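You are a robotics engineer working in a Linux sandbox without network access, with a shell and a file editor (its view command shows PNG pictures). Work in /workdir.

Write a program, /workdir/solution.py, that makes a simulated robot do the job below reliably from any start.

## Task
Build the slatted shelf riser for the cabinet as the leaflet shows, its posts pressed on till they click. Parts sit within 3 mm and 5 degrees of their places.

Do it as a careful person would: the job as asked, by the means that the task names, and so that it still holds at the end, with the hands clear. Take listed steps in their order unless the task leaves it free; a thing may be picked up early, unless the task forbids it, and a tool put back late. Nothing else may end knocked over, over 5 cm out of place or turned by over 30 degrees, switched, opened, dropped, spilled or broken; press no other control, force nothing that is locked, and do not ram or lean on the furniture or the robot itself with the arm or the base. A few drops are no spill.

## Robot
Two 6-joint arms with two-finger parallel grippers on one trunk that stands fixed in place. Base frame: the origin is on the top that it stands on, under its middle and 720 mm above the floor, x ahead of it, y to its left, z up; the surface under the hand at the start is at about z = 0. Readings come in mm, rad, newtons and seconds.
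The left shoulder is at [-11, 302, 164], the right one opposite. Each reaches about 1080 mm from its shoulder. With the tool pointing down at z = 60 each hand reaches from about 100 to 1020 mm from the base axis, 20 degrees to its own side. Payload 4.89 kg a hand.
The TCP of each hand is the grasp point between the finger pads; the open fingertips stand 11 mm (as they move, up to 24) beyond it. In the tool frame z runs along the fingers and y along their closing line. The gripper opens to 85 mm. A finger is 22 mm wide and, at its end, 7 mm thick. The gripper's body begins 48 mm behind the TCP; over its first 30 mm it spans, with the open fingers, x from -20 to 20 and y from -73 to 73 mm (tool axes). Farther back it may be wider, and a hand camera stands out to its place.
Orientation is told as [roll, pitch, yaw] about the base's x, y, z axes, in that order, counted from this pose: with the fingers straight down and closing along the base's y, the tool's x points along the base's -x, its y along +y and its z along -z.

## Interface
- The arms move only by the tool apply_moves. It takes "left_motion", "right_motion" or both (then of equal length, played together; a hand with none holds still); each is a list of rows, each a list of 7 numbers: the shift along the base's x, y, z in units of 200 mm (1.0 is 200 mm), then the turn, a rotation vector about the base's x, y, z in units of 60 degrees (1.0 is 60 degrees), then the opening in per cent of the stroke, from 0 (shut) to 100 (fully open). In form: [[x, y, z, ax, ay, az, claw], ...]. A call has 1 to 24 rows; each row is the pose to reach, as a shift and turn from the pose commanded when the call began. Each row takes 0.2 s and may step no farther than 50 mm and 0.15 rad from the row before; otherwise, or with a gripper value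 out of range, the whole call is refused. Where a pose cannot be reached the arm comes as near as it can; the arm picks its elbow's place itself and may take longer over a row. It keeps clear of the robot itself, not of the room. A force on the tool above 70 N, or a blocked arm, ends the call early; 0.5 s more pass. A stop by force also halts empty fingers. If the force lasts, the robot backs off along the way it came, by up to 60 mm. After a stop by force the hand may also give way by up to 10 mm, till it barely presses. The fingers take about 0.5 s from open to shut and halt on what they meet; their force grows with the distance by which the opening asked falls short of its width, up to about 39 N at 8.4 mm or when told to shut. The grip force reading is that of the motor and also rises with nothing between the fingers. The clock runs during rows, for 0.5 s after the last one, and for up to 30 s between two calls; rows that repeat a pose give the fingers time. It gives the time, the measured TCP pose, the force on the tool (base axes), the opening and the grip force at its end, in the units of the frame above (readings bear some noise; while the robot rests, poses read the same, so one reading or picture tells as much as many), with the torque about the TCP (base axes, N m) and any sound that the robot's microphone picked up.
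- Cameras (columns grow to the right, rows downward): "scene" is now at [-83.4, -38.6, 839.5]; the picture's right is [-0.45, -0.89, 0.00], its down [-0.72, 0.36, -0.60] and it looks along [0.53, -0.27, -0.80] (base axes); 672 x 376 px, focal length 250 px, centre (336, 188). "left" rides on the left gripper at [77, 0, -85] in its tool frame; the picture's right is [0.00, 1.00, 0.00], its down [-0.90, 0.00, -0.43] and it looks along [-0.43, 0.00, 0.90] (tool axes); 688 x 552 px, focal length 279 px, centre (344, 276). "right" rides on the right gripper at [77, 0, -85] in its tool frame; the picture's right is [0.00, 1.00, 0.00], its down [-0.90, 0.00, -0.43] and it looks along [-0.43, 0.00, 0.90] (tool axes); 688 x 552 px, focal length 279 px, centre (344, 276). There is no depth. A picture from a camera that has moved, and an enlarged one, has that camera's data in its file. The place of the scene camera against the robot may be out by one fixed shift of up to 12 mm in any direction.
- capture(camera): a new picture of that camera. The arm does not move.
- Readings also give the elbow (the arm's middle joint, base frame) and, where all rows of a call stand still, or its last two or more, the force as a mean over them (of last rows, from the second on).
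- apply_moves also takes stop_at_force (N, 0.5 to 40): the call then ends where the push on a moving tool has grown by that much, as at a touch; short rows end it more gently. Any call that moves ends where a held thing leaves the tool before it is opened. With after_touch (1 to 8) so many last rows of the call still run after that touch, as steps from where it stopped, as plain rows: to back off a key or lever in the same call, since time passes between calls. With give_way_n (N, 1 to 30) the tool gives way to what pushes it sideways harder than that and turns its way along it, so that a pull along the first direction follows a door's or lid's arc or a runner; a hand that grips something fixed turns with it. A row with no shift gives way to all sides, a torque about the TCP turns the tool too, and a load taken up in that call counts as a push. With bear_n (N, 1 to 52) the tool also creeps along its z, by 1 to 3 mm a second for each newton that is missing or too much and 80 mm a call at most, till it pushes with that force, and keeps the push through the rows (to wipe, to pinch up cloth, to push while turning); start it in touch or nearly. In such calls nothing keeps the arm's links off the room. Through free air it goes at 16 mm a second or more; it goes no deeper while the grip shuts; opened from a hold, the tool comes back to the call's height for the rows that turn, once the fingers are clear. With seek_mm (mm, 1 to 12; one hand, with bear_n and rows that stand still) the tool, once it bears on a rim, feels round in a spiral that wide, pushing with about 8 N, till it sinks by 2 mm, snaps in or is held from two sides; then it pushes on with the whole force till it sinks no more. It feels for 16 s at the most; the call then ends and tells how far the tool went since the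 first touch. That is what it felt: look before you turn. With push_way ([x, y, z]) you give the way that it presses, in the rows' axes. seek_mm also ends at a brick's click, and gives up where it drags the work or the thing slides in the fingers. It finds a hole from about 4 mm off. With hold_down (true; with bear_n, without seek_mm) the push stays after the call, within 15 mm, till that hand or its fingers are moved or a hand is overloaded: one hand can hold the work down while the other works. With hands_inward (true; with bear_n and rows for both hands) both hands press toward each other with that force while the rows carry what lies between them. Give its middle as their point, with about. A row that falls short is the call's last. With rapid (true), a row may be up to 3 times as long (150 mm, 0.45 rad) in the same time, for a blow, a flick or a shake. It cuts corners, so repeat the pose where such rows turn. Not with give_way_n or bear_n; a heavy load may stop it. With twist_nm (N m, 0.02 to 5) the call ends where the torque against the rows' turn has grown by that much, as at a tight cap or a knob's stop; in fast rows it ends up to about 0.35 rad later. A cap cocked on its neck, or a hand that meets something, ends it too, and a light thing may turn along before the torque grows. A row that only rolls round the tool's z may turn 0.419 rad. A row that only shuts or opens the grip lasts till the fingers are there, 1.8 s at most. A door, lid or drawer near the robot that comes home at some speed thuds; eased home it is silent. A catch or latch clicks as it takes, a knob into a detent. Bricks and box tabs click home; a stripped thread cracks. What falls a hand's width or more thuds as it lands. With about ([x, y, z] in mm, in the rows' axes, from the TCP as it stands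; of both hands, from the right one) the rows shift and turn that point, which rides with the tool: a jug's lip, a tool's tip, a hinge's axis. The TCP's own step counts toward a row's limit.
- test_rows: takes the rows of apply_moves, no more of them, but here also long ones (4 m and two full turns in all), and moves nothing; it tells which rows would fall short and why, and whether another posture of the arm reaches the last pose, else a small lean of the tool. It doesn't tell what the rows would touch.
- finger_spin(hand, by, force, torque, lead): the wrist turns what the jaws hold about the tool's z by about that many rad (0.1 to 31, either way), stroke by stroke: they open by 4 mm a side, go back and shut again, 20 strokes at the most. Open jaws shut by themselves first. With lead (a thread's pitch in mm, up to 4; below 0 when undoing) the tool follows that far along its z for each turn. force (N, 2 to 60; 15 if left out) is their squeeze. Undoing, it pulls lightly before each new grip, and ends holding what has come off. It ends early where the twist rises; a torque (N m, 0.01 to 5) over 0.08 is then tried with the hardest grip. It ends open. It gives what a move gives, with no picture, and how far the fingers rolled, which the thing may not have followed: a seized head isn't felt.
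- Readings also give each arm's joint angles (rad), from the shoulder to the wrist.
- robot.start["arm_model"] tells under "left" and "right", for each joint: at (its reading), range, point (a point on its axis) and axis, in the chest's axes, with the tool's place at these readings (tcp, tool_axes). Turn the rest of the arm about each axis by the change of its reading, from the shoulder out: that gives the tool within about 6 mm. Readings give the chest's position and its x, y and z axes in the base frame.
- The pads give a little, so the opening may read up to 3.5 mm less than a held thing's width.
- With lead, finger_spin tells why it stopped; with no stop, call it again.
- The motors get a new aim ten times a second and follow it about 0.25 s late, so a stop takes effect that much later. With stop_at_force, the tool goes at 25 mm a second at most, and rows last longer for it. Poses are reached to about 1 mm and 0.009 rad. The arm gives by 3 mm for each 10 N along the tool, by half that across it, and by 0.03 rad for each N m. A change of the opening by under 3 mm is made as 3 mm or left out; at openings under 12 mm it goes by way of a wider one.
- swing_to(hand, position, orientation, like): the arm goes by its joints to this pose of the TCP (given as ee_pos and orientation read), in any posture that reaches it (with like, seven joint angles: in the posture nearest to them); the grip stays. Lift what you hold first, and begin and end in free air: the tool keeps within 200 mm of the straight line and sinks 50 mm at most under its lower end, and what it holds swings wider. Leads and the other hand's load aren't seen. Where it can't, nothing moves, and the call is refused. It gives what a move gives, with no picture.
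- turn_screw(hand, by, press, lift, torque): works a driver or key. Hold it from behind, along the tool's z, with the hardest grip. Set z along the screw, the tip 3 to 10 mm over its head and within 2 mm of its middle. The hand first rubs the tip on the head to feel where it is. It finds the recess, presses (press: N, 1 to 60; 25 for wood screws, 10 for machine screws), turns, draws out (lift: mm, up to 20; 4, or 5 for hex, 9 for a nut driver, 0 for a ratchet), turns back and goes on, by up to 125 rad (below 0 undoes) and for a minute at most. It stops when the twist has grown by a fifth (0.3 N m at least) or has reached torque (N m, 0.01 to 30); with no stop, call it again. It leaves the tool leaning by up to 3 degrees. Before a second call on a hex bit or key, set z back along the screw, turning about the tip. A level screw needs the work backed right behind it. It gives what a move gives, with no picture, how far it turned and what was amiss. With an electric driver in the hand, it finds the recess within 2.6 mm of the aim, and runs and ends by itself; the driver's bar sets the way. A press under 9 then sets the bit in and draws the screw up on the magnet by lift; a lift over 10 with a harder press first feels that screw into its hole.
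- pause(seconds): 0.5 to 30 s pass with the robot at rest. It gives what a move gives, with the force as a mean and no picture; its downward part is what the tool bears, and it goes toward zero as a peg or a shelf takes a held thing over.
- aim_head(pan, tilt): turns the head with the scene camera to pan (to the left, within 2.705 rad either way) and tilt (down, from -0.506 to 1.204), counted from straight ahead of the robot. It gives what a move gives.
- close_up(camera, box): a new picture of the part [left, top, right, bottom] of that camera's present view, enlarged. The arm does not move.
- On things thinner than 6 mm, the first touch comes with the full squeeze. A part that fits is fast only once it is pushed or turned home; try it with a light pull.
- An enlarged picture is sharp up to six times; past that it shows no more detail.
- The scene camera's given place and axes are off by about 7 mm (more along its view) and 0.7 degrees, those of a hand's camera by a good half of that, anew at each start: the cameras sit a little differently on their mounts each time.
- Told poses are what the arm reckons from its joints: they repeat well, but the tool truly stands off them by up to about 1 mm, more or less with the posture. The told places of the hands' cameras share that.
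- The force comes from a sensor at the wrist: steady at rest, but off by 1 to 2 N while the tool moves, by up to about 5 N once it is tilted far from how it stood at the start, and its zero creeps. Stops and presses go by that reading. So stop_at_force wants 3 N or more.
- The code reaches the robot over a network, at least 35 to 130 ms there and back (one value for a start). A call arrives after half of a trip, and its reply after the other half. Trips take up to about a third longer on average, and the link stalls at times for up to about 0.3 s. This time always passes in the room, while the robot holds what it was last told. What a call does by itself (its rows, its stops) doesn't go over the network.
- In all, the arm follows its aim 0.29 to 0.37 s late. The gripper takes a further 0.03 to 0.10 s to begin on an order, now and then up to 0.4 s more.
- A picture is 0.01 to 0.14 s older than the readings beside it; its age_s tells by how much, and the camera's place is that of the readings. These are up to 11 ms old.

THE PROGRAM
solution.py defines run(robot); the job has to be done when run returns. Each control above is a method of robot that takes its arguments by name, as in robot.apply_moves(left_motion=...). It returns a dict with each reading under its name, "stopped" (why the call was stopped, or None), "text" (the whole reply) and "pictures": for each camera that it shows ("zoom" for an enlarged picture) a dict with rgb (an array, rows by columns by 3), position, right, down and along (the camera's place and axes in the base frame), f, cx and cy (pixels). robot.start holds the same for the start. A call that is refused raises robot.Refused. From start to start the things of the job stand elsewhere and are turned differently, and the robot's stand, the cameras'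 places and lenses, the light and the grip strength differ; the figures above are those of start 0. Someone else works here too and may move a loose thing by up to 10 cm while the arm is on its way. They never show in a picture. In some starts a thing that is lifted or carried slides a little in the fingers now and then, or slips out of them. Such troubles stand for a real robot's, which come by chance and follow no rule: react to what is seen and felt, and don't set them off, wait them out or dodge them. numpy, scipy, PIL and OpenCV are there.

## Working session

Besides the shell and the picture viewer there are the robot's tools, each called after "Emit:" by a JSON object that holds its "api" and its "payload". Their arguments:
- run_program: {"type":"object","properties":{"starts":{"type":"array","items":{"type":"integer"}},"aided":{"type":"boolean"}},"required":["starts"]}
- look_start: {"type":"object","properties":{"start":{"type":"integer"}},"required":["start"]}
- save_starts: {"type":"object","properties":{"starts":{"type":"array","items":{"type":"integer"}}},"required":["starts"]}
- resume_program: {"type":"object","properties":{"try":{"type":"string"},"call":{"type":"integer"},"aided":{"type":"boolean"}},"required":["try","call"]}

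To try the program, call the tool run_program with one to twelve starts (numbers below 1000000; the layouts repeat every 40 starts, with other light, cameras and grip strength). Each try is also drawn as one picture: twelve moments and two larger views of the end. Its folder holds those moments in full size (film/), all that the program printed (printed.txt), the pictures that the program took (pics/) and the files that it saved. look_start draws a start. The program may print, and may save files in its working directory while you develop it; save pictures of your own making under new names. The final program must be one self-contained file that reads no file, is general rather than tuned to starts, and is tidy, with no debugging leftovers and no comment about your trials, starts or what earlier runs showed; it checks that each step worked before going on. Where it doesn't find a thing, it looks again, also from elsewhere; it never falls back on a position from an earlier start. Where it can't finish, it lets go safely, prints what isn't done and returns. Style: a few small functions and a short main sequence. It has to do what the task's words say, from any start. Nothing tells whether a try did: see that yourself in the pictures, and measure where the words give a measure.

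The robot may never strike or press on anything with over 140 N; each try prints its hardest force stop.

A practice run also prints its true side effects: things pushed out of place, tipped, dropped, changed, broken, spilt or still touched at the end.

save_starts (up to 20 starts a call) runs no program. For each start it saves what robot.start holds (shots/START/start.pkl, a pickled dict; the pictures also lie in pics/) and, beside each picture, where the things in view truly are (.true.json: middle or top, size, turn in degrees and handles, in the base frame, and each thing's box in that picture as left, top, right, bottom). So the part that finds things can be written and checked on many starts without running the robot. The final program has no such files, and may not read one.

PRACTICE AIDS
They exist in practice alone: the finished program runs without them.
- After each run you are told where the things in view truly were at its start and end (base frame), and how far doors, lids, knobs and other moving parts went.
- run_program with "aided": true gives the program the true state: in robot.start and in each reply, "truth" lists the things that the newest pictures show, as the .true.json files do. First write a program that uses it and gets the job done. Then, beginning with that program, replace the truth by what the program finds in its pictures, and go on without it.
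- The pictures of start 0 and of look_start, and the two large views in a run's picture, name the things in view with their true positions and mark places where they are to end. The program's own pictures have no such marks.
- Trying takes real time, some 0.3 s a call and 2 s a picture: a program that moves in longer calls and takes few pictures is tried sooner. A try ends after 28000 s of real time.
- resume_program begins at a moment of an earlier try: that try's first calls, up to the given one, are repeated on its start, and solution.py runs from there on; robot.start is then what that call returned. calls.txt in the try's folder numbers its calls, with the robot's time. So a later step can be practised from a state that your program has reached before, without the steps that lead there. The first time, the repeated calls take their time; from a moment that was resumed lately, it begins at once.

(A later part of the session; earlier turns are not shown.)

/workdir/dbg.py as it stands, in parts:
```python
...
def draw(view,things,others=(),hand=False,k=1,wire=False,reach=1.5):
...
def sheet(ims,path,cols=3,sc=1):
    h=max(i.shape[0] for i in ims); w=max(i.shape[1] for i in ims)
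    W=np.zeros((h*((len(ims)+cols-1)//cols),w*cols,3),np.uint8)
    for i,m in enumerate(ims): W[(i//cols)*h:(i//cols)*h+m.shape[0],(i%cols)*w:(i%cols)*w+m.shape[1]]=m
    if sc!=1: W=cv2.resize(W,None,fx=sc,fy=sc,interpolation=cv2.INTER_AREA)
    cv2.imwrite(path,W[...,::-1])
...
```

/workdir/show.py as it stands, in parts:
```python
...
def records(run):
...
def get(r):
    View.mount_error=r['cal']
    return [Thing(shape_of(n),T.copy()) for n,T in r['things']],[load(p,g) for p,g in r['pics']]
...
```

View /workdir/runs/022_start78/film.png

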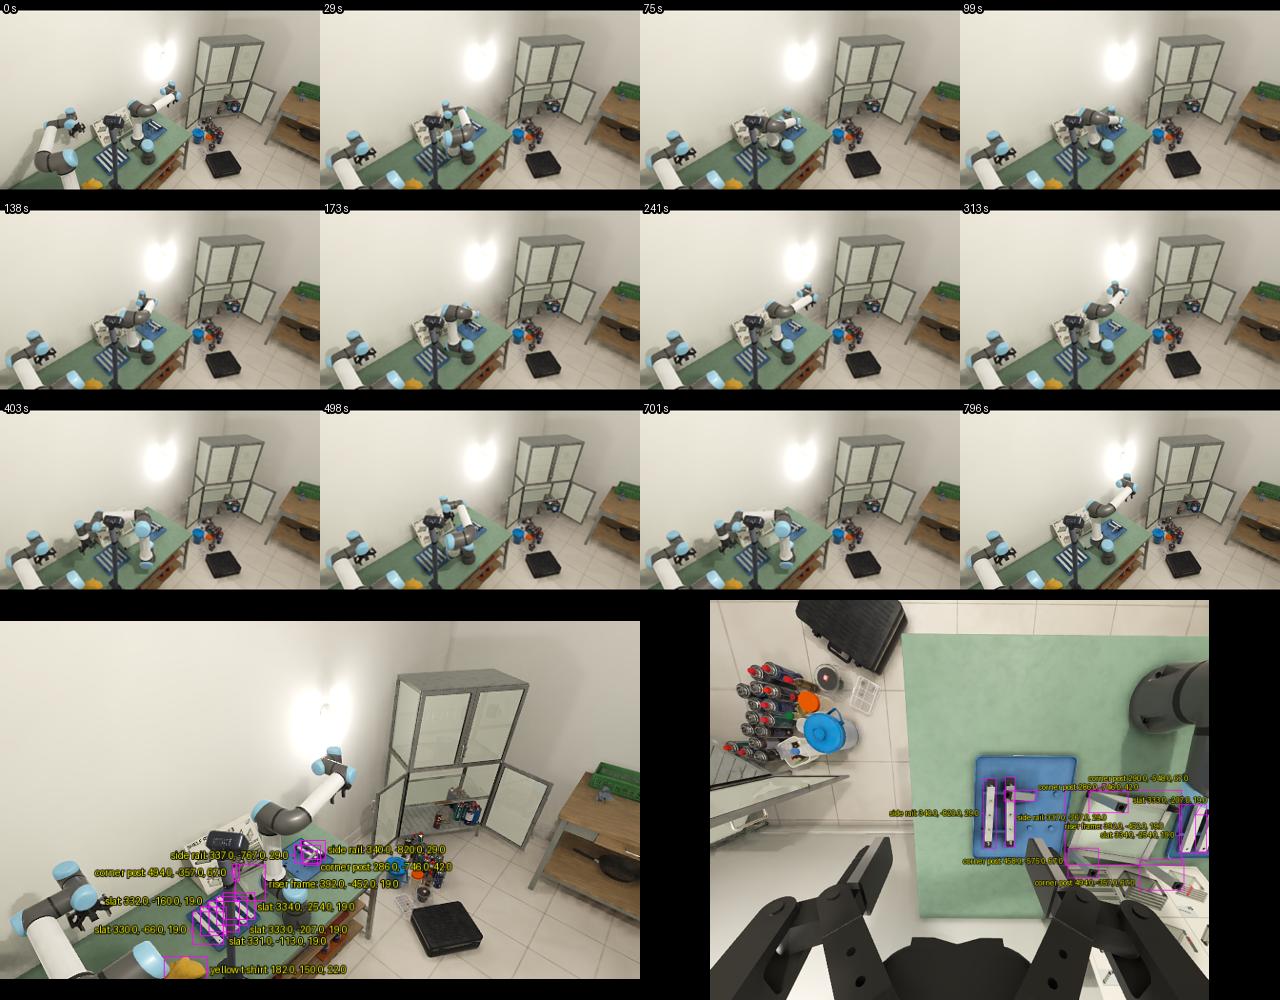

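Emit:
{"api": "run_program", "payload": {"starts": [67,64,70,73]}}

```text
start 67: the program ran to its end; ended at 222 s after 165 calls; force stops 0; side effects: none; picture: runs/023_start67/film.png
truly, at the start (base frame, mm): riser frame middle [293.0, -449.0, 19.0], turned 96.0 degrees; side rail middle [196.0, -890.0, 22.0], turned -77.0 degrees; side rail middle [336.0, -709.0, 26.0], turned 2.0 degrees; slat middle [211.0, -64.0, 19.0], turned 6.0 degrees; slat middle [217.0, -111.0, 19.0], turned 6.0 degrees; slat middle [222.0, -158.0, 19.0], turned 6.0 degrees; slat middle [227.0, -204.0, 19.0], turned 6.0 degrees; slat middle [232.0, -251.0, 19.0], turned 6.0 degrees; corner post middle [191.0, -637.0, 54.0], turned -89.0 degrees; corner post middle [192.0, -697.0, 54.0], turned -89.0 degrees; corner post middle [291.0, -635.0, 54.0], turned -89.0 degrees; corner post middle [292.0, -695.0, 54.0], turned -89.0 degrees; parts tray middle [242.0, -726.0, 11.0], turned -89.0 degrees; parts tray middle [222.0, -158.0, 7.0], turned -84.0 degrees
truly, at the end (base frame, mm): riser frame middle [333.0, -466.0, 19.0], turned 89.0 degrees; side rail middle [196.0, -890.0, 22.0], turned -77.0 degrees; side rail middle [336.0, -709.0, 26.0], turned 2.0 degrees; slat middle [211.0, -64.0, 19.0], turned 6.0 degrees; slat middle [217.0, -111.0, 19.0], turned 6.0 degrees; slat middle [222.0, -158.0, 19.0], turned 6.0 degrees; slat middle [227.0, -204.0, 19.0], turned 6.0 degrees; slat middle [232.0, -251.0, 19.0], turned 6.0 degrees; corner post middle [417.0, -578.0, 67.0], turned -91.0 degrees; corner post middle [420.0, -357.0, 67.0], turned -91.0 degrees; corner post middle [246.0, -576.0, 67.0], turned -91.0 degrees; corner post middle [249.0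, -355.0, 67.0], turned 89.0 degrees; leaflet middle [535.0, -478.0, 133.0], turned -90.0 degrees; parts tray middle [242.0, -726.0, 11.0], turned -89.0 degrees
Looking again: the hand did not get where it was sent.
Looking again: the hand did not get where it was sent.
Not finished: the rails could not all be put on. Still to put on: rail, rail, slat, slat, slat, slat, slat.

start 64: the program ran to its end; ended at 479 s after 323 calls; force stops 0; side effects: none; picture: runs/023_start64/film.png
truly, at the start (base frame, mm): riser frame middle [339.0, -507.0, 19.0], turned -88.0 degrees; side rail middle [243.0, -814.0, 27.0], turned 80.0 degrees; side rail middle [301.0, -920.0, 25.0], turned 110.0 degrees; slat middle [333.0, -137.0, 19.0], turned -1.0 degrees; slat middle [332.0, -184.0, 19.0], turned -1.0 degrees; slat middle [332.0, -231.0, 19.0], turned -1.0 degrees; slat middle [331.0, -278.0, 19.0], turned -1.0 degrees; slat middle [331.0, -325.0, 19.0], turned -1.0 degrees; corner post middle [289.0, -692.0, 54.0], turned -91.0 degrees; corner post middle [288.0, -752.0, 54.0], turned -91.0 degrees; corner post middle [389.0, -694.0, 54.0], turned -91.0 degrees; corner post middle [388.0, -754.0, 54.0], turned -91.0 degrees; parts tray middle [338.0, -783.0, 11.0], turned -91.0 degrees; parts tray middle [332.0, -231.0, 7.0], turned -91.0 degrees; yellow t-shirt middle [182.0, 100.0, 22.0], its own corners (two of the hem, then the upper outer ends) [[131.0, 77.0, 3.0], [186.0, 106.0, 2.0], [214.0, 38.0, 1.0], [138.0, 215.0, 1.0]], the middle of its top edge [227.0, 135.0, 2.0], 22% lying open
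truly, at the end (base frame, mm): riser frame middle [382.0, -508.0, 19.0], turned -88.0 degrees; side rail middle [386.0, -619.0, 124.0], turned 92.0 degrees; side rail middle [377.0, -398.0, 124.0], turned 92.0 degrees; slat middle [302.0, -512.0, 141.0], turned -88.0 degrees; slat middle [342.0, -510.0, 141.0], turned -88.0 degrees; slat middle [382.0, -508.0, 141.0], turned -88.0 degrees; slat middle [422.0, -506.0, 141.0], turned -88.0 degrees; slat middle [462.0, -504.0, 141.0], turned -88.0 degrees; corner post middle [471.0, -615.0, 67.0], turned -88.0 degrees; corner post middle [463.0, -394.0, 67.0], turned -88.0 degrees; corner post middle [300.0, -622.0, 67.0], turned -88.0 degrees; leaflet middle [616.0, -507.0, 133.0], turned -93.0 degrees; parts tray middle [338.0, -783.0, 11.0], turned -91.0 degrees
truly, parts that move: spice box left front ear turns from 90 (shut) to 0 (open) degrees: -0 at the start, -0 to -0 on the way, -0 at the end; spice box left side turns from 90 (shut) to 0 (open) degrees: -0 at the start, -0 to -0 on the way, -0 at the end; spice box left back ear turns from 90 (shut) to 0 (open) degrees: 0 at the start, 0 to 0 on the way, 0 at the end
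Looking again: something is in the fingers' way to the slat.
The riser is built.

start 70: the program ran to its end; ended at 448 s after 332 calls; force stops 2, the hardest at 70 N; side effects: none; picture: runs/023_start70/film.png
truly, at the start (base frame, mm): riser frame middle [333.0, -438.0, 19.0], turned -89.0 degrees; side rail middle [407.0, -769.0, 27.0], turned 97.0 degrees; side rail middle [227.0, -822.0, 26.0], turned 84.0 degrees; slat middle [340.0, -76.0, 19.0], turned 0.0 degrees; slat middle [340.0, -123.0, 19.0], turned 0.0 degrees; slat middle [340.0, -170.0, 19.0], turned 0.0 degrees; slat middle [340.0, -217.0, 19.0], turned 0.0 degrees; slat middle [340.0, -264.0, 19.0], turned 0.0 degrees; corner post middle [281.0, -631.0, 54.0], turned -91.0 degrees; corner post middle [279.0, -691.0, 54.0], turned -91.0 degrees; corner post middle [381.0, -633.0, 54.0], turned -91.0 degrees; corner post middle [379.0, -693.0, 54.0], turned -91.0 degrees; leaflet middle [611.0, -453.0, 133.0], turned -92.0 degrees; parts tray middle [328.0, -722.0, 11.0], turned -91.0 degrees; parts tray middle [340.0, -170.0, 7.0], turned -90.0 degrees
truly, at the end (base frame, mm): riser frame middle [393.0, -446.0, 19.0], turned -89.0 degrees; side rail middle [390.0, -337.0, 124.0], turned 91.0 degrees; side rail middle [395.0, -557.0, 124.0], turned 92.0 degrees; slat middle [340.0, -76.0, 19.0], turned 0.0 degrees; slat middle [340.0, -123.0, 19.0], turned 0.0 degrees; slat middle [340.0, -170.0, 19.0], turned 0.0 degrees; slat middle [340.0, -217.0, 19.0], turned 0.0 degrees; slat middle [340.0, -264.0, 19.0], turned 0.0 degrees; corner post middle [481.0, -555.0, 67.0], turned -88.0 degrees; corner post middle [475.0, -334.0, 67.0], turned -89.0 degrees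; corner post middle [310.0, -559.0, 67.0], turned -89.0 degrees; corner post middle [304.0, -338.0, 67.0], turned -88.0 degrees; parts tray middle [340.0, -170.0, 7.0], turned -90.0 degrees; leaflet middle [611.0, -453.0, 133.0], turned -92.0 degrees; yellow t-shirt middle [182.0, 150.0, 22.0], its own corners (two of the hem, then the upper outer ends) [[131.0, 127.0, 3.0], [186.0, 156.0, 2.0], [214.0, 88.0, 1.0], [138.0, 265.0, 1.0]], the middle of its top edge [227.0, 185.0, 2.0], 22% lying open
Looking again: something is in the fingers' way to the slat.
Looking again: the hand did not get where it was sent.
Looking again: something is in the fingers' way to the slat.
Looking again: the hand did not get where it was sent.
Not finished: the slats could not all be put on. Still to put on: slat, slat, slat, slat, slat.

start 73: the program ran to its end; ended at 431 s after 305 calls; force stops 0; side effects: none; picture: runs/023_start73/film.png
truly, at the start (base frame, mm): riser frame middle [392.0, -441.0, 19.0], turned 93.0 degrees; side rail middle [337.0, -768.0, 29.0], turned -88.0 degrees; side rail middle [381.0, -868.0, 24.0], turned 70.0 degrees; slat middle [325.0, -72.0, 19.0], turned 1.0 degrees; slat middle [326.0, -119.0, 19.0], turned 1.0 degrees; slat middle [327.0, -166.0, 19.0], turned 1.0 degrees; slat middle [328.0, -213.0, 19.0], turned 1.0 degrees; slat middle [329.0, -260.0, 19.0], turned 1.0 degrees; corner post middle [283.0, -644.0, 54.0], turned -88.0 degrees; corner post middle [285.0, -704.0, 54.0], turned -88.0 degrees; corner post middle [383.0, -641.0, 54.0], turned -88.0 degrees; corner post middle [385.0, -701.0, 54.0], turned -88.0 degrees; parts tray middle [336.0, -733.0, 11.0], turned -88.0 degrees; parts tray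 middle [327.0, -166.0, 7.0], turned -89.0 degrees; yellow t-shirt middle [182.0, 150.0, 22.0], its own corners (two of the hem, then the upper outer ends) [[131.0, 127.0, 3.0], [186.0, 156.0, 2.0], [214.0, 88.0, 1.0], [138.0, 265.0, 1.0]], the middle of its top edge [227.0, 185.0, 2.0], 22% lying open
truly, at the end (base frame, mm): riser frame middle [393.0, -441.0, 19.0], turned 93.0 degrees; side rail middle [398.0, -551.0, 124.0], turned -87.0 degrees; side rail middle [388.0, -330.0, 124.0], turned 93.0 degrees; slat middle [314.0, -444.0, 141.0], turned -88.0 degrees; slat middle [353.0, -442.0, 141.0], turned -87.0 degrees; slat middle [394.0, -440.0, 141.0], turned -88.0 degrees; slat middle [434.0, -439.0, 141.0], turned -88.0 degrees; slat middle [473.0, -437.0, 141.0], turned -88.0 degrees; corner post middle [483.0, -547.0, 67.0], turned -88.0 degrees; corner post middle [473.0, -327.0, 67.0], turned -88.0 degrees; corner post middle [312.0, -555.0, 67.0], turned -88.0 degrees; leaflet middle [616.0, -423.0, 133.0], turned -92.0 degrees; parts tray middle [336.0, -733.0, 11.0], turned -88.0 degrees; yellow t-shirt middle [182.0, 150.0, 22.0], its own corners (two of the hem, then the upper outer ends) [[131.0, 127.0, 3.0], [186.0, 156.0, 2.0], [214.0, 88.0, 1.0], [138.0, 265.0, 1.0]], the middle of its top edge [227.0, 185.0, 2.0], 22% lying open
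truly, parts that move: spice box left front ear turns from 90 (shut) to 0 (open) degrees: -0 at the start, -0 to -0 on the way, -0 at the end; spice box left side turns from 90 (shut) to 0 (open) degrees: -0 at the start, -0 to -0 on the way, -0 at the end; spice box left back ear turns from 90 (shut) to 0 (open) degrees: 0 at the start, 0 to 0 on the way, 0 at the end; spice box left lid wing turns from 90 (shut) to 0 (open) degrees: 0 at the start, 0 to 0 on the way, 0 at the end
Looking again: something is in the fingers' way to the slat.
The riser is built.
```

```bash
cd /workdir; echo ---67; grep -v "^  [rl] " runs/023_start67/log.txt | head -8 | cut -c1-200; tail -22 runs/023_start67/log.txt | cut -c1-330; echo ---70; grep -n -B12 -A6 "FAILED" runs/023_start70/log.txt | cut -c1-300 | head -70
```

```text
---67
frame 0.74 [288.5 -450.57 -0. 95.6 0. 0.]
frame 0.8 [293.28 -448.54 0. 95.32 0. -0.01]
frame 0.76 [293.25 -448.7 0.05 95.58 0. -0.01]
mount [1.36 3.88 0.54 -0.14 0.22 -0.15]
fixed [array([441., -478., 0.]), array([244., -724., 0.]), array([226., -160., 6.])] [[40. 225. 141.]]
loose post[192,-636,53,0,0,0](0.57,0.6) post[193,-696,53,1,0,0](0.6,0.6) post[292,-634,53,90,0,0](0.8,0.6) post[293,-695,53,1,0,-1](0.82,0.5) slat[212,-63,18,6,0,2](0.87,0.0) slat[218,-110,18,6,0,3](0
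slide: radius 139.0 margin 21.0 -> 179.0 11.0 -5.0 [40. -16. 0.]
frame 0.74 [330.58 -463.5 0.35 89.64 -0. -0.01]
  r t=195.4/719 to [246. -352.3 115.6 179.6 0. 0.] e [-0.9 -0.1 -9.8 0. 0.1 -0.] F [-1.1 0.4 3.4] gap 18.8 
pressed 4 [0.54 -1.19]
  r t=197.4/725 to [245.1 -352.4 105.8 179.6 -0.1 0.] e [0. 0. 0. -0. -0.1 -0.] F [0.6 0.2 0.2] gap 27.1 
  r t=198.9/728 to [245.1 -352.4 160.8 179.6 0. 0.] e [0.6 0.6 -0.8 0. 0. 0.] F [-0.1 -0.2 -0.3] gap 27.1 
  r t=206.5/746 to [355. -413.3 246.2 0. 0. 0.] e [-0.1 -0.7 -0.2 0. 0.1 0.] F [-0.3 0.2 0.] gap 85.2 
  r t=208.8/752 to [355. -513.3 246.2 0. 0. 0.] e [0. 0.3 -0.1 -0.2 -0.1 -0.] F [0.7 -0.2 -0.4] gap 85.2 
frame 0.72 [330.58 -463.56 -0.13 89.58 0.01 0.01]
check 0.69 [(100, 144), (73, 80)] [1.1 -0.5] [0.3 0.3 -0.5 0.6 -0.5 -0.2]
check 0.83 [(120, 144), (65, 76)] [0.3 -0.8] [0.1 -0.3 -0.8 0. 0.2 -0.2]
check 0.51 [(68, 134), (60, 60)] [0.9 -0.] [0.4 -0.3 -0. -0.2 -0.4 -0.9]
check 0.7 [(96, 137), (59, 65)] [1.6 -0.5] [-0.6 -0.4 -0.5 -0.6 0.8 1.3]
===== rail [329.8 -574.05 125.88]
  r t=211.4/761 to [362.1 -658.8 245. 0. 0. 0.] e [-3.8 87.2 0.9 0.1 -0.1 0.] F [0.3 -0.4 -0.6] gap 84.8 {'stopped': 'stopped in row 5 (right hand): the arm was blocked (upper arm on something outside); the commanded pose is now', 'stops so far': '1'}
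FAILED the hand did not get where it was sent
  r t=212.8/765 to [358.3 -571.6 245.9 0. -0.1 0.1] e [-0.1 -0.2 0.2 0. -0.1 -0.] F [0.2 -0.4 -0.4] gap 85.2 {'stops so far': '1'}
  r t=214.5/771 to [357.9 -572. 301.1 0. -0.2 0.1] e [0.1 0. 0.4 -0. 0.1 0.] F [0.1 0.3 -1.] gap 85.2 {'stops so far': '1'}
  r t=215.8/775 to [340. -850. 320. 0. 8. 0.] e [16.9 256.9 -15.9 -0. -7.8 0.1] F [0.2 -0.3 -0.6] gap 85.2 {'stopped': 'stopped in row 4 (right hand): the arm was blocked (upper arm on something outside); the commanded pose is now', 'hardest press of base, trunk o': '33 N', 'stops so far': '2'}
FAILED the hand did not get where it was sent
  r t=217.2/780 to [356.9 -593.1 304.1 0.1 0.2 -0.1] e [0. -0.1 0. 0. -0. -0.] F [0.1 -0.3 -0.7] gap 85.2 {'hardest press of base, trunk o': '33 N', 'stops so far': '2'}
  r t=218.9/786 to [357. -593.2 359.1 0.1 0.2 -0.1] e [0. 0.1 -0.7 0. -0. -0.] F [0.2 0. 0.] gap 85.2 {'hardest press of base, trunk o': '33 N', 'stops so far': '2'}
  r t=220.2/790 to [357.1 -593. 358.4 0.1 0.2 -0.1] e [0. 0. -0.1 0. -0. -0.] F [0.1 -0.1 -0.2] gap 85.2 {'hardest press of base, trunk o': '33 N', 'stops so far': '2'}
  r t=222.0/794 to [357.2 -593. 413.3 0.1 0.2 -0.1] e [0.5 0.2 0.4 0. -0. -0.] F [-0.1 -0.8 -0.9] gap 85.2 {'hardest press of base, trunk o': '33 N', 'stops so far': '2'}
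---70
214-  r t=276.8/991 to [409.6 -335.2 141.8 1.6 0. 0.1] e [0.1 0.3 -0. 0.1 0.1 0.] F [0.6 -0.1 0.2] gap 27.0 
215-  r t=278.2/994 to [409.8 -335.1 196.7 1.6 0.1 0.1] e [-0.4 0.3 0.1 0. -0. -0.1] F [0.3 -0.6 0.7] gap 27.0 
216-  r t=280.4/998 to [417.5 -396.3 306. 0. 0. 0.] e [-0.4 -0.8 -0.3 -0.2 0.2 0.] F [0.8 0. 0.1] gap 85.1 
217-  r t=282.6/1004 to [417.5 -496.3 306. 0. 0. 0.] e [0.3 0.5 -0.1 0.1 -0.3 0.] F [0. -0.2 0.1] gap 85.1 
218-frame 0.74 [392.64 -446.01 0.23 91.47 -0.01 0.05]
219-check 0.77 [(139, 164), (189, 246)] [0.4 0.] [-0.1 0.3 -0.2 0.1 -0.2 -0.]
220-check 0.83 [(138, 164), (213, 256)] [0.9 -0.] [-0.1 -0.3 -0.3 -1.2 -0.2 0.1]
221-===== slat [472.74 -443.99 140.65]
222-plan slat 3 11 grip [-45. 0. 14. 0. 0. 0.] 29 pick [295. -264. 33. -0. -0. 0.] put [472. -399. 155. -89. 0. -0.] [-16. 390. 397. 0. -0. -72.] z 141.0
223-  r t=288.8/1020 to [295. -263.8 87.8 -0. -0. 0.1] e [-0.2 -0.4 0.2 -0. 0.3 0.] F [0.5 0. 0.4] gap 28.9 
224-take 0.98 [(52, 52), (40, 40)] [-0.13 -0.01 0.04 -0.01 -0.01 -0.]
225-  r t=290.6/1027 to [294.9 -263.6 32.8 -0. -0. 0.1] e [0.4 -0.1 36.6 0.1 -0.1 0.] F [-0.1 0. 0.6] gap 28.9 {'stop_at_force': 6} {'stopped': 'touch'}
226:FAILED something is in the fingers' way to the slat
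227-  r t=291.9/1032 to [295.3 -263.8 69.5 0. -0.2 0.2] e [0. 0. 0.1 0.1 -0. 0.] F [-0.1 0. 0.3] gap 28.9 
228-  r t=294.7/1039 to [295.1 -264. 245. 0. -0.2 0.3] e [-0.5 0.4 0.3 -0. -0. -0.] F [0.1 0.3 0.1] gap 28.9 
229-  r t=297.2/1044 to [340. -200. 320. 0. 8. 0.] e [0.5 -0.3 -0.7 -0.3 0.1 -0.1] F [0.6 -0.9 0.4] gap 85.1 
230-  r t=300.0/1050 to [340. -430. 320. 0. 8. 0.] e [-0.5 0.4 0.1 0.3 -0.1 -0.] F [0.3 0.1 0.5] gap 85.1 
231-  r t=302.8/1057 to [340. -640. 320. 0. 8. 0.] e [0.4 -0.4 0.2 -0.1 0. 0.] F [0.3 -0.1 0.7] gap 85.1 
232-  r t=305.3/1063 to [340. -850. 320. 0. 8. 0.] e [-0.4 0.1 -0.3 -0.1 0. -0.1] F [0.6 0. 0.6] gap 85.1 
--
238-  r t=316.4/1091 to [365. -213.6 245. 0. 0. 0.] e [0. -0.1 0.1 0.2 -0. -0.2] F [0.4 -0.8 0.3] gap 85.1 
239-loose slat[340,-263,18,0,0,4](0.89,0.0)
240-  r no way [-25. 0. 17. 0. -30. 0.] [2. 140. 244. -30. 3. -4.] [-2. 405. 367. -2. -30. -86.]
241-  r no way [-25. 0. 17. 0. -30. 0.] [2. 140. 244. -30. 3. -4.] [-40. 429. 366. 21. 22. 135.]
242-  r no way [-28. 0. 22. 0. -30. 0.] [2. 136. 249. -30. 3. -4.] [-1. 406. 372. -2. -30. -87.]
243-  r no way [-28. 0. 22. 0. -30. 0.] [2. 136. 249. -30. 3. -4.] [-40. 431. 372. 21. 22. 135.]
244-  r no way [-49. 0. 16. 0. -15. 0.] [1. 171. 268. -15. 4. -2.] [-7. 397. 390. -2. -15. -82.]
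245-  r no way [-49. 0. 16. 0. -15. 0.] [1. 171. 268. -15. 4. -2.] [-36. 416. 390. 9. 12. 128.]
246-  r no way [-51. 0. 22. 0. -15. 0.] [1. 169. 273. -15. 4. -2.] [-6. 398. 396. -2. -15. -82.]
247-  r no way [-51. 0. 22. 0. -15. 0.] [1. 169. 273. -15. 4. -2.] [-36. 417. 396. 9. 12. 129.]
248-plan slat -2 12 grip [-30. 0. 15. 0. 45. 0.] 29 pick [310. -264. 34. 4. 45. 6.] put [472. -415. 156. -89. 45. -0.] [-39. 428. 327. 33. 32. -40.] z 140.0
249-  r t=337.4/1153 to [349. -267.3 72.5 4.3 44.8 6.1] e [0.7 0.5 38.9 -0.8 0.7 0.] F [0.5 0.1 2.8] gap 28.9 {'stopped': 'stopped in row 14 (right hand): the force on the tool passed its limit at 70 N (the readings are from after th', 'stops so far': '1, the hardest at 70 N'}
250:FAILED the hand did not get where it was sent
251-  r t=338.6/1158 to [349.8 -266.8 111.4 3.6 45.5 5.1] e [0.1 0. -0.1 0.1 -0.1 -0.1] F [0.8 0.1 2.9] gap 28.9 {'stops so far': '1, the hardest at 70 N'}
252-  r t=341.1/1164 to [389.1 -269.4 245. 3.6 45.4 5.2] e [-0.3 0.5 0.6 0.3 0.2 -0.] F [1. -1.3 -0.2] gap 28.9 {'stops so far': '1, the hardest at 70 N'}
253-  r t=344.2/1171 to [340. -200. 320. 0. 8. 0.] e [0.3 -0.2 -0.1 0. 0. -0.1] F [0.8 -0.3 0.2] gap 85.1 {'stops so far': '1, the hardest at 70 N'}
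254-  r t=346.9/1178 to [340. -430. 320. 0. 8. 0.] e [-0.1 0.4 -0.8 0.1 0. -0.1] F [1.1 -0.5 0.4] gap 85.1 {'stops so far': '1, the hardest at 70 N'}
255-  r t=349.7/1185 to [340. -640. 320. 0. 8. 0.] e [0.3 -0.9 0.2 -0. 0.1 0.4] F [-0.1 -0.3 0.4] gap 85.1 {'stops so far': '1, the hardest at 70 N'}
256-  r t=352.3/1191 to [340. -850. 320. 0. 8. 0.] e [-0.4 0.2 0.1 -0.3 -0.1 -0.2] F [0.9 -0.1 0.6] gap 85.1 {'stops so far': '1, the hardest at 70 N'}
--
278-  r no way [-25. 0. 17. 0. -30. 0.] [4. 145. 245. -30. 1. -5.] [-2. 405. 367. -2. -30. -86.]
279-  r no way [-25. 0. 17. 0. -30. 0.] [4. 145. 245. -30. 1. -5.] [-40. 429. 367. 21. 22. 135.]
280-  r no way [2. 0. 22. 0. -30. 0.] [3. 170. 251. -30. 1. -5.] [-6. 399. 372. -4. -30. -82.]
281-  r no way [2. 0. 22. 0. -30. 0.] [3. 170. 251. -30. 1. -5.] [-37. 419. 372. 20. 23. 132.]
282-  r no way [30. 0. 15. 0. -45. 0.] [5. 151. 206. -45. -1. -6.] [-2. 404. 327. -4. -45. -85.]
283-  r no way [30. 0. 15. 0. -45. 0.] [5. 151. 206. -45. -1. -6.] [-39. 428. 327. 33. 32. 140.]
284-  r no way [-49. 0. 16. 0. -15. 0.] [3. 176. 269. -15. 2. -4.] [-7. 397. 391. -2. -15. -82.]
285-  r no way [-49. 0. 16. 0. -15. 0.] [3. 176. 269. -15. 2. -4.] [-36. 416. 391. 9. 12. 128.]
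286-plan slat -2 10 grip [-45. 0. 14. 0. 0. 0.] 29 pick [295. -264. 33. -0. 0. 3.] put [472. -399. 155. -89. 0. -0.] [-16. 390. 397. 0. 0. -72.] z 140.0
287-  r t=389.6/1298 to [295.5 -267.1 88.3 -0. 0.2 3.3] e [-0.8 -0.3 0.2 0. -0.2 -0.2] F [-0.1 -0.4 1.2] gap 28.9 {'stops so far': '1, the hardest at 70 N'}
288-take 0.98 [(52, 52), (40, 40)] [-0.31 -0.2 0.04 -0.06 -0.02 0.02]
289-  r t=390.9/1304 to [295. -264.1 33.4 -0. 0.2 3.2] e [0.3 -2.3 50.9 -0.1 -0. -0.3] F [-0.6 0.2 1.] gap 28.9 {'stop_at_force': 6} {'stopped': 'touch', 'stops so far': '1, the hardest at 70 N'}
290:FAILED something is in the fingers' way to the slat
291-  r t=392.1/1310 to [295.3 -266.5 84.3 -0.3 0.1 3.1] e [0.1 0.1 0.1 0.1 -0. -0.] F [-0.6 0.1 1.] gap 28.9 {'stops so far': '1, the hardest at 70 N'}
292-  r t=394.8/1317 to [295.5 -269.5 245. -0.3 0.1 3.2] e [0.9 -0.9 -0.1 0.1 0.1 -0.] F [-0.4 -0.9 0.5] gap 28.9 {'stops so far': '1, the hardest at 70 N'}
293-  r t=397.3/1322 to [340. -200. 320. 0. 8. 0.] e [-0.3 0.8 -0.5 0. 0.2 0.] F [-0.2 -0.3 0.1] gap 85.1 {'stops so far': '1, the hardest at 70 N'}
294-  r t=400.1/1329 to [340. -430. 320. 0. 8. 0.] e [-0.6 0.1 0.3 0.1 0.1 0.1] F [0.2 -0.5 1.] gap 85.1 {'stops so far': '1, the hardest at 70 N'}
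295-  r t=402.8/1335 to [340. -640. 320. 0. 8. 0.] e [0.1 -0.3 0. -0.1 -0.2 0.1] F [0.8 -0.1 0.4] gap 85.1 {'stops so far': '1, the hardest at 70 N'}
296-  r t=405.4/1341 to [340. -850. 320. 0. 8. 0.] e [0.5 -0. 0.1 -0.1 0.2 0.] F [0.2 -0.5 0.7] gap 85.1 {'stops so far': '1, the hardest at 70 N'}
--
306-  r no way [30. 0. 15. 0. -45. 0.] [4. 148. 205. -45. -0. -6.] [-2. 404. 327. -4. -45. -85.]
307-  r no way [30. 0. 15. 0. -45. 0.] [4. 148. 205. -45. -0. -6.] [-39. 428. 327. 33. 32. 140.]
308-  r no way [-25. 0. 17. 0. -30. 0.] [3. 142. 244. -30. 2. -5.] [-2. 405. 367. -2. -30. -86.]
309-  r no way [-25. 0. 17. 0. -30. 0.] [3. 142. 244. -30. 2. -5.] [-40. 430. 367. 21. 22. 135.]
310-  r no way [-28. 0. 22. 0. -30. 0.] [3. 138. 250. -30. 2. -5.] [-1. 406. 372. -2. -30. -87.]
311-  r no way [-28. 0. 22. 0. -30. 0.] [3. 138. 250. -30. 2. -5.] [-40. 431. 372. 21. 22. 135.]
312-  r no way [-49. 0. 16. 0. -15. 0.] [2. 173. 268. -15. 3. -3.] [-7. 397. 391. -2. -15. -82.]
313-  r no way [-49. 0. 16. 0. -15. 0.] [2. 173. 268. -15. 3. -3.] [-36. 417. 391. 9. 12. 128.]
314-  r no way [-51. 0. 22. 0. -15. 0.] [2. 171. 274. -15. 3. -3.] [-6. 397. 396. -2. -15. -82.]
315-  r no way [-51. 0. 22. 0. -15. 0.] [2. 171. 274. -15. 3. -3.] [-36. 417. 396. 9. 12. 129.]
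```

```bash
cd /workdir; for s in 64 73; do echo --- $s; grep -B5 -A1 "FAILED" runs/023_start$s/log.txt | cut -c1-250; grep "plan slat" runs/023_start$s/log.txt | cut -c1-200; done; echo; grep -h "plan slat" runs/018_*/log.txt | cut -c1-110 | awk '{print $3, $6,$7,$8,$9,$10,$11,$12}' | sort | uniq -c | sort -rn | head -20; python3 show.py 023_start70; ls runs/023_start70/film
```

```text
--- 64
===== slat [462.05 -505.05 140.62]
plan slat 0.5 11 grip [-15. 0. 14. 0. 0. 0.] 29 pick [316. -325. 33. -1. 0. 2.] put [462. -490. 155. -88. 0. -0.] [-29. 385. 397. 0. -0. -59.] z 141.0
  r t=291.1/982 to [316.3 -326.8 88.2 -0.7 0.1 1.7] e [0.3 0.3 0.5 0.1 0.1 -0.2] F [-0.3 0.1 -0.1] gap 29.2 
take 0.86 [(52, 52), (35, 40)] [0.44 0.29 -0.1 -0.03 0.15 0.04]
  r t=292.9/989 to [316.8 -324.9 33.2 -0.7 0.2 1.7] e [0.5 -1.2 43.6 0.1 -0.2 -0.3] F [0. 0. 0.3] gap 29.2 {'stop_at_force': 6} {'stopped': 'touch'}
FAILED something is in the fingers' way to the slat
  r t=294.3/995 to [317.3 -326.1 76.8 -0.9 0. 1.7] e [0. 0. 0.2 0.1 0.1 -0.] F [-0.3 0.1 0.] gap 29.2 
plan slat 0.5 11 grip [-15. 0. 14. 0. 0. 0.] 29 pick [316. -325. 33. -1. 0. 2.] put [462. -490. 155. -88. 0. -0.] [-29. 385. 397. 0. -0. -59.] z 141.0
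plan slat 3 10 grip [15. 0. 14. 0. 0. 0.] 29 pick [347. -325. 34. -1. 1. -1.] put [462. -520. 154. -88. 0. -0.] [-33. 392. 396. 0. 0. -55.] z 140.0
plan slat 3 11 grip [-15. 0. 20. 0. 0. 0.] 37 pick [317. -278. 39. -1. -0. 2.] put [421. -491. 160. -88. -0. 0.] [-32. 343. 402. -0. -0. -55.] z 140.0
plan slat 3 13 grip [-15. 0. 20. 0. 0. 0.] 37 pick [317. -232. 39. -1. 0. 3.] put [382. -493. 160. -88. 0. -0.] [-37. 301. 402. 0. 0. -51.] z 140.0
plan slat 3 14 grip [-15. 0. 20. 0. 0. 0.] 37 pick [318. -185. 39. -1. 0. 3.] put [341. -495. 160. -88. -0. 0.] [-42. 259. 402. -0. -0. -46.] z 140.0
plan slat 3 15 grip [-15. 0. 20. 0. 0. 0.] 37 pick [318. -138. 39. -1. 0. 3.] put [301. -496. 160. -88. -0. -0.] [-49. 215. 402. 0. -0. -38.] z 140.0
--- 73
  r no way [-51. 0. 22. 0. -15. 0.] [7. 173. 274. -15. -0. -6.] [-35. 418. 396. 9. 12. 129.]
plan slat 0.5 11 grip [-45. 0. 14. 0. 0. 0.] 29 pick [285. -261. 33. 1. -0. 1.] put [472. -392. 155. -87. 0. -0.] [-15. 391. 397. 0. -0. -72.] z 140.0
  r t=251.7/890 to [285. -262.3 87.7 1. -0.1 1.1] e [-0.4 -0.3 0.4 0. 0. -0.2] F [-0.2 -0.3 0.7] gap 28.9 
take 0.96 [(48, 48), (25, 25)] [-0.33 0.03 0.04 -0.02 -0.01 -0.01]
  r t=253.5/896 to [284.7 -261.3 32.7 1. -0.1 1.1] e [0.9 -0.7 41.5 -0.1 0.2 0.3] F [0.9 0.8 0.4] gap 28.9 {'stop_at_force': 6} {'stopped': 'touch'}
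FAILED something is in the fingers' way to the slat
  r t=254.8/901 to [285.7 -262. 74.2 1.3 0.1 1.] e [-0.1 0.2 0.1 0.1 0.1 -0.] F [0.9 0.8 0.3] gap 28.9 
plan slat 0.5 11 grip [-45. 0. 14. 0. 0. 0.] 29 pick [285. -261. 33. 1. -0. 1.] put [472. -392. 155. -87. 0. -0.] [-15. 391. 397. 0. -0. -72.] z 140.0
plan slat 3 10 grip [15. 0. 14. 0. 0. 0.] 37 pick [345. -259. 33. 1. 0. -3.] put [475. -452. 155. -87. 0. -0.] [-23. 394. 397. 0. 0. -64.] z 140.0
plan slat 3 11 grip [-15. 0. 20. 0. 0. 0.] 37 pick [314. -214. 38. 1. -0. 2.] put [433. -424. 160. -87. -0. 0.] [-22. 348. 402. -0. -0. -66.] z 140.0
plan slat 3 13 grip [-15. 0. 20. 0. 0. 0.] 37 pick [313. -167. 38. 1. -0. 2.] put [394. -426. 160. -88. 0. -0.] [-25. 306. 402. 0. 0. -63.] z 141.0
plan slat 3 13 grip [-15. 0. 20. 0. 0. 0.] 37 pick [312. -120. 38. 1. -0. 3.] put [354. -427. 160. -88. 0. -0.] [-29. 262. 402. 0. -0. -59.] z 141.0
plan slat 3 15 grip [-15. 0. 20. 0. 0. 0.] 37 pick [311. -73. 38. 1. -0. 2.] put [314. -429. 160. -88. 0. -0.] [-34. 216. 402. 0. -0. -54.] z 141.0

     37 3 [-15. 0. 20. 0. 0. 0.] 37
     11 3 [15. 0. 20. 180. 0. 0.] 37
     10 3 [-15. 0. 14. 0. 0. 0.] 37
      2 3 [45. 0. 14. 180. 0. 0.] 37
      1 3 [-45. 0. 20. 0. 0. 0.] 37
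      1 3 [-15. 0. 20. 180. 0. 0.] 37
0:frame(005) 1:frame(019) 2:frame(005) 3:loose(005) 4:frame(049) 5:take(057) 6:hand(065) 7:near(065) 8:take(079) 9:hand(087) 10:hand(087) 11:near(087) 12:hand(093) 13:hand(093) 14:near(093) 15:hand(100) 16:near(100) 17:hand(106) 18:hand(106) 19:hand(106) 20:near(106) 21:hand(116) 22:near(116) 23:hand(119) 24:near(119) 25:take(135) 26:hand(142) 27:near(142) 28:take(157) 29:hand(164) 30:near(164) 31:frame(177) 32:check(177) 33:check(177) 34:check(177) 35:check(177) 36:loose(183) 37:take(191) 38:hand(198) 39:near(198) 40:hand(204) 41:near(204) 42:loose(211) 43:take(218) 44:hand(225) 45:near(225) 46:hand(231) 47:near(231) 48:frame(237) 49:check(237) 50:check(237) 51:take(245) 52:frame(251) 53:loose(251) 54:loose(264) 55:frame(285) 56:loose(285) 57:loose(298) 58:take(328) 59:frame(335) 60:loose(335) 61:loose(347)
00_0s.png
01_30s.png
02_58s.png
03_84s.png
04_101s.png
05_131s.png
06_155s.png
07_199s.png
08_237s.png
09_300s.png
10_352s.png
11_448s.png
```

```bash
cd /workdir; python3 - <<'E'
from show import *
R=records('023_start70')
ims=[]
for i in (51,58):
    th,vs=get(R[i]); ims+=[draw(v,th) for v in vs[:1]]
R=records('023_start64')
i=[k for k,r in enumerate(R) if r['tag']=='take'][6]
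th,vs=get(R[i]); ims+=[draw(v,th) for v in vs[:1]]
R=records('023_start73')
i=[k for k,r in enumerate(R) if r['tag']=='take'][6]
th,vs=get(R[i]); ims+=[draw(v,th) for v in vs[:1]]
sheet(ims,'/tmp/o.png',2)
E
cat dbg.py
```

```text
from vis import *
import vis
def draw(view,things,others=(),hand=False,k=1,wire=False,reach=1.5):
    im=np.ascontiguousarray(np.clip(view.rgb,0,255).astype(np.uint8)); im=cv2.resize(im,None,fx=k,fy=k,interpolation=cv2.INTER_CUBIC)
    P=lambda p:tuple(int(round(x*16)) for x in (np.clip(p,-3000,3000)+0.5)*k-0.5)
    for t in list(things)+([view.hand] if hand else []):
        if wire or t is view.hand:
            for c in t.shape.corners:
                px,d=view.project(apply(t.T,c))
                for a,b in itertools.combinations(range(8),2):
                    if a^b in (1,2,4) and min(d[a],d[b])>5: cv2.line(im,P(px[a]),P(px[b]),(255,255,0) if t is view.hand else (255,0,0),1,cv2.LINE_AA,4)
            continue
        ch,li=expected_edges(view,t,[o for o in list(things)+list(others) if o is not t])
        if not len(ch): continue
        px,_=view.project(apply(t.T,t.shape.points[ch]))
        pts,n,tg=match_edges(view,t,ch,li,reach)
        for p in tg: cv2.circle(im,P(p),24,(0,255,0),-1,cv2.LINE_AA,4)
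        for p in px: cv2.circle(im,P(p),20,(255,0,0),-1,cv2.LINE_AA,4)
    return im
def sheet(ims,path,cols=3,sc=1):
    h=max(i.shape[0] for i in ims); w=max(i.shape[1] for i in ims)
    W=np.zeros((h*((len(ims)+cols-1)//cols),w*cols,3),np.uint8)
    for i,m in enumerate(ims): W[(i//cols)*h:(i//cols)*h+m.shape[0],(i%cols)*w:(i%cols)*w+m.shape[1]]=m
    if sc!=1: W=cv2.resize(W,None,fx=sc,fy=sc,interpolation=cv2.INTER_AREA)
    cv2.imwrite(path,W[...,::-1])
np.set_printoptions(precision=2,suppress=True,linewidth=150)
import json,pickle,glob
from PIL import Image
def load(p,gap):
    d=json.load(open(p+'.json')); d['rgb']=np.array(Image.open(p+'.png').convert('RGB')); return View(d,gap)
def brief(T):
    return np.r_[T[:3, 3], Rotation.from_matrix(T[:3, :3]).as_euler("ZYX", degrees=True)]
```

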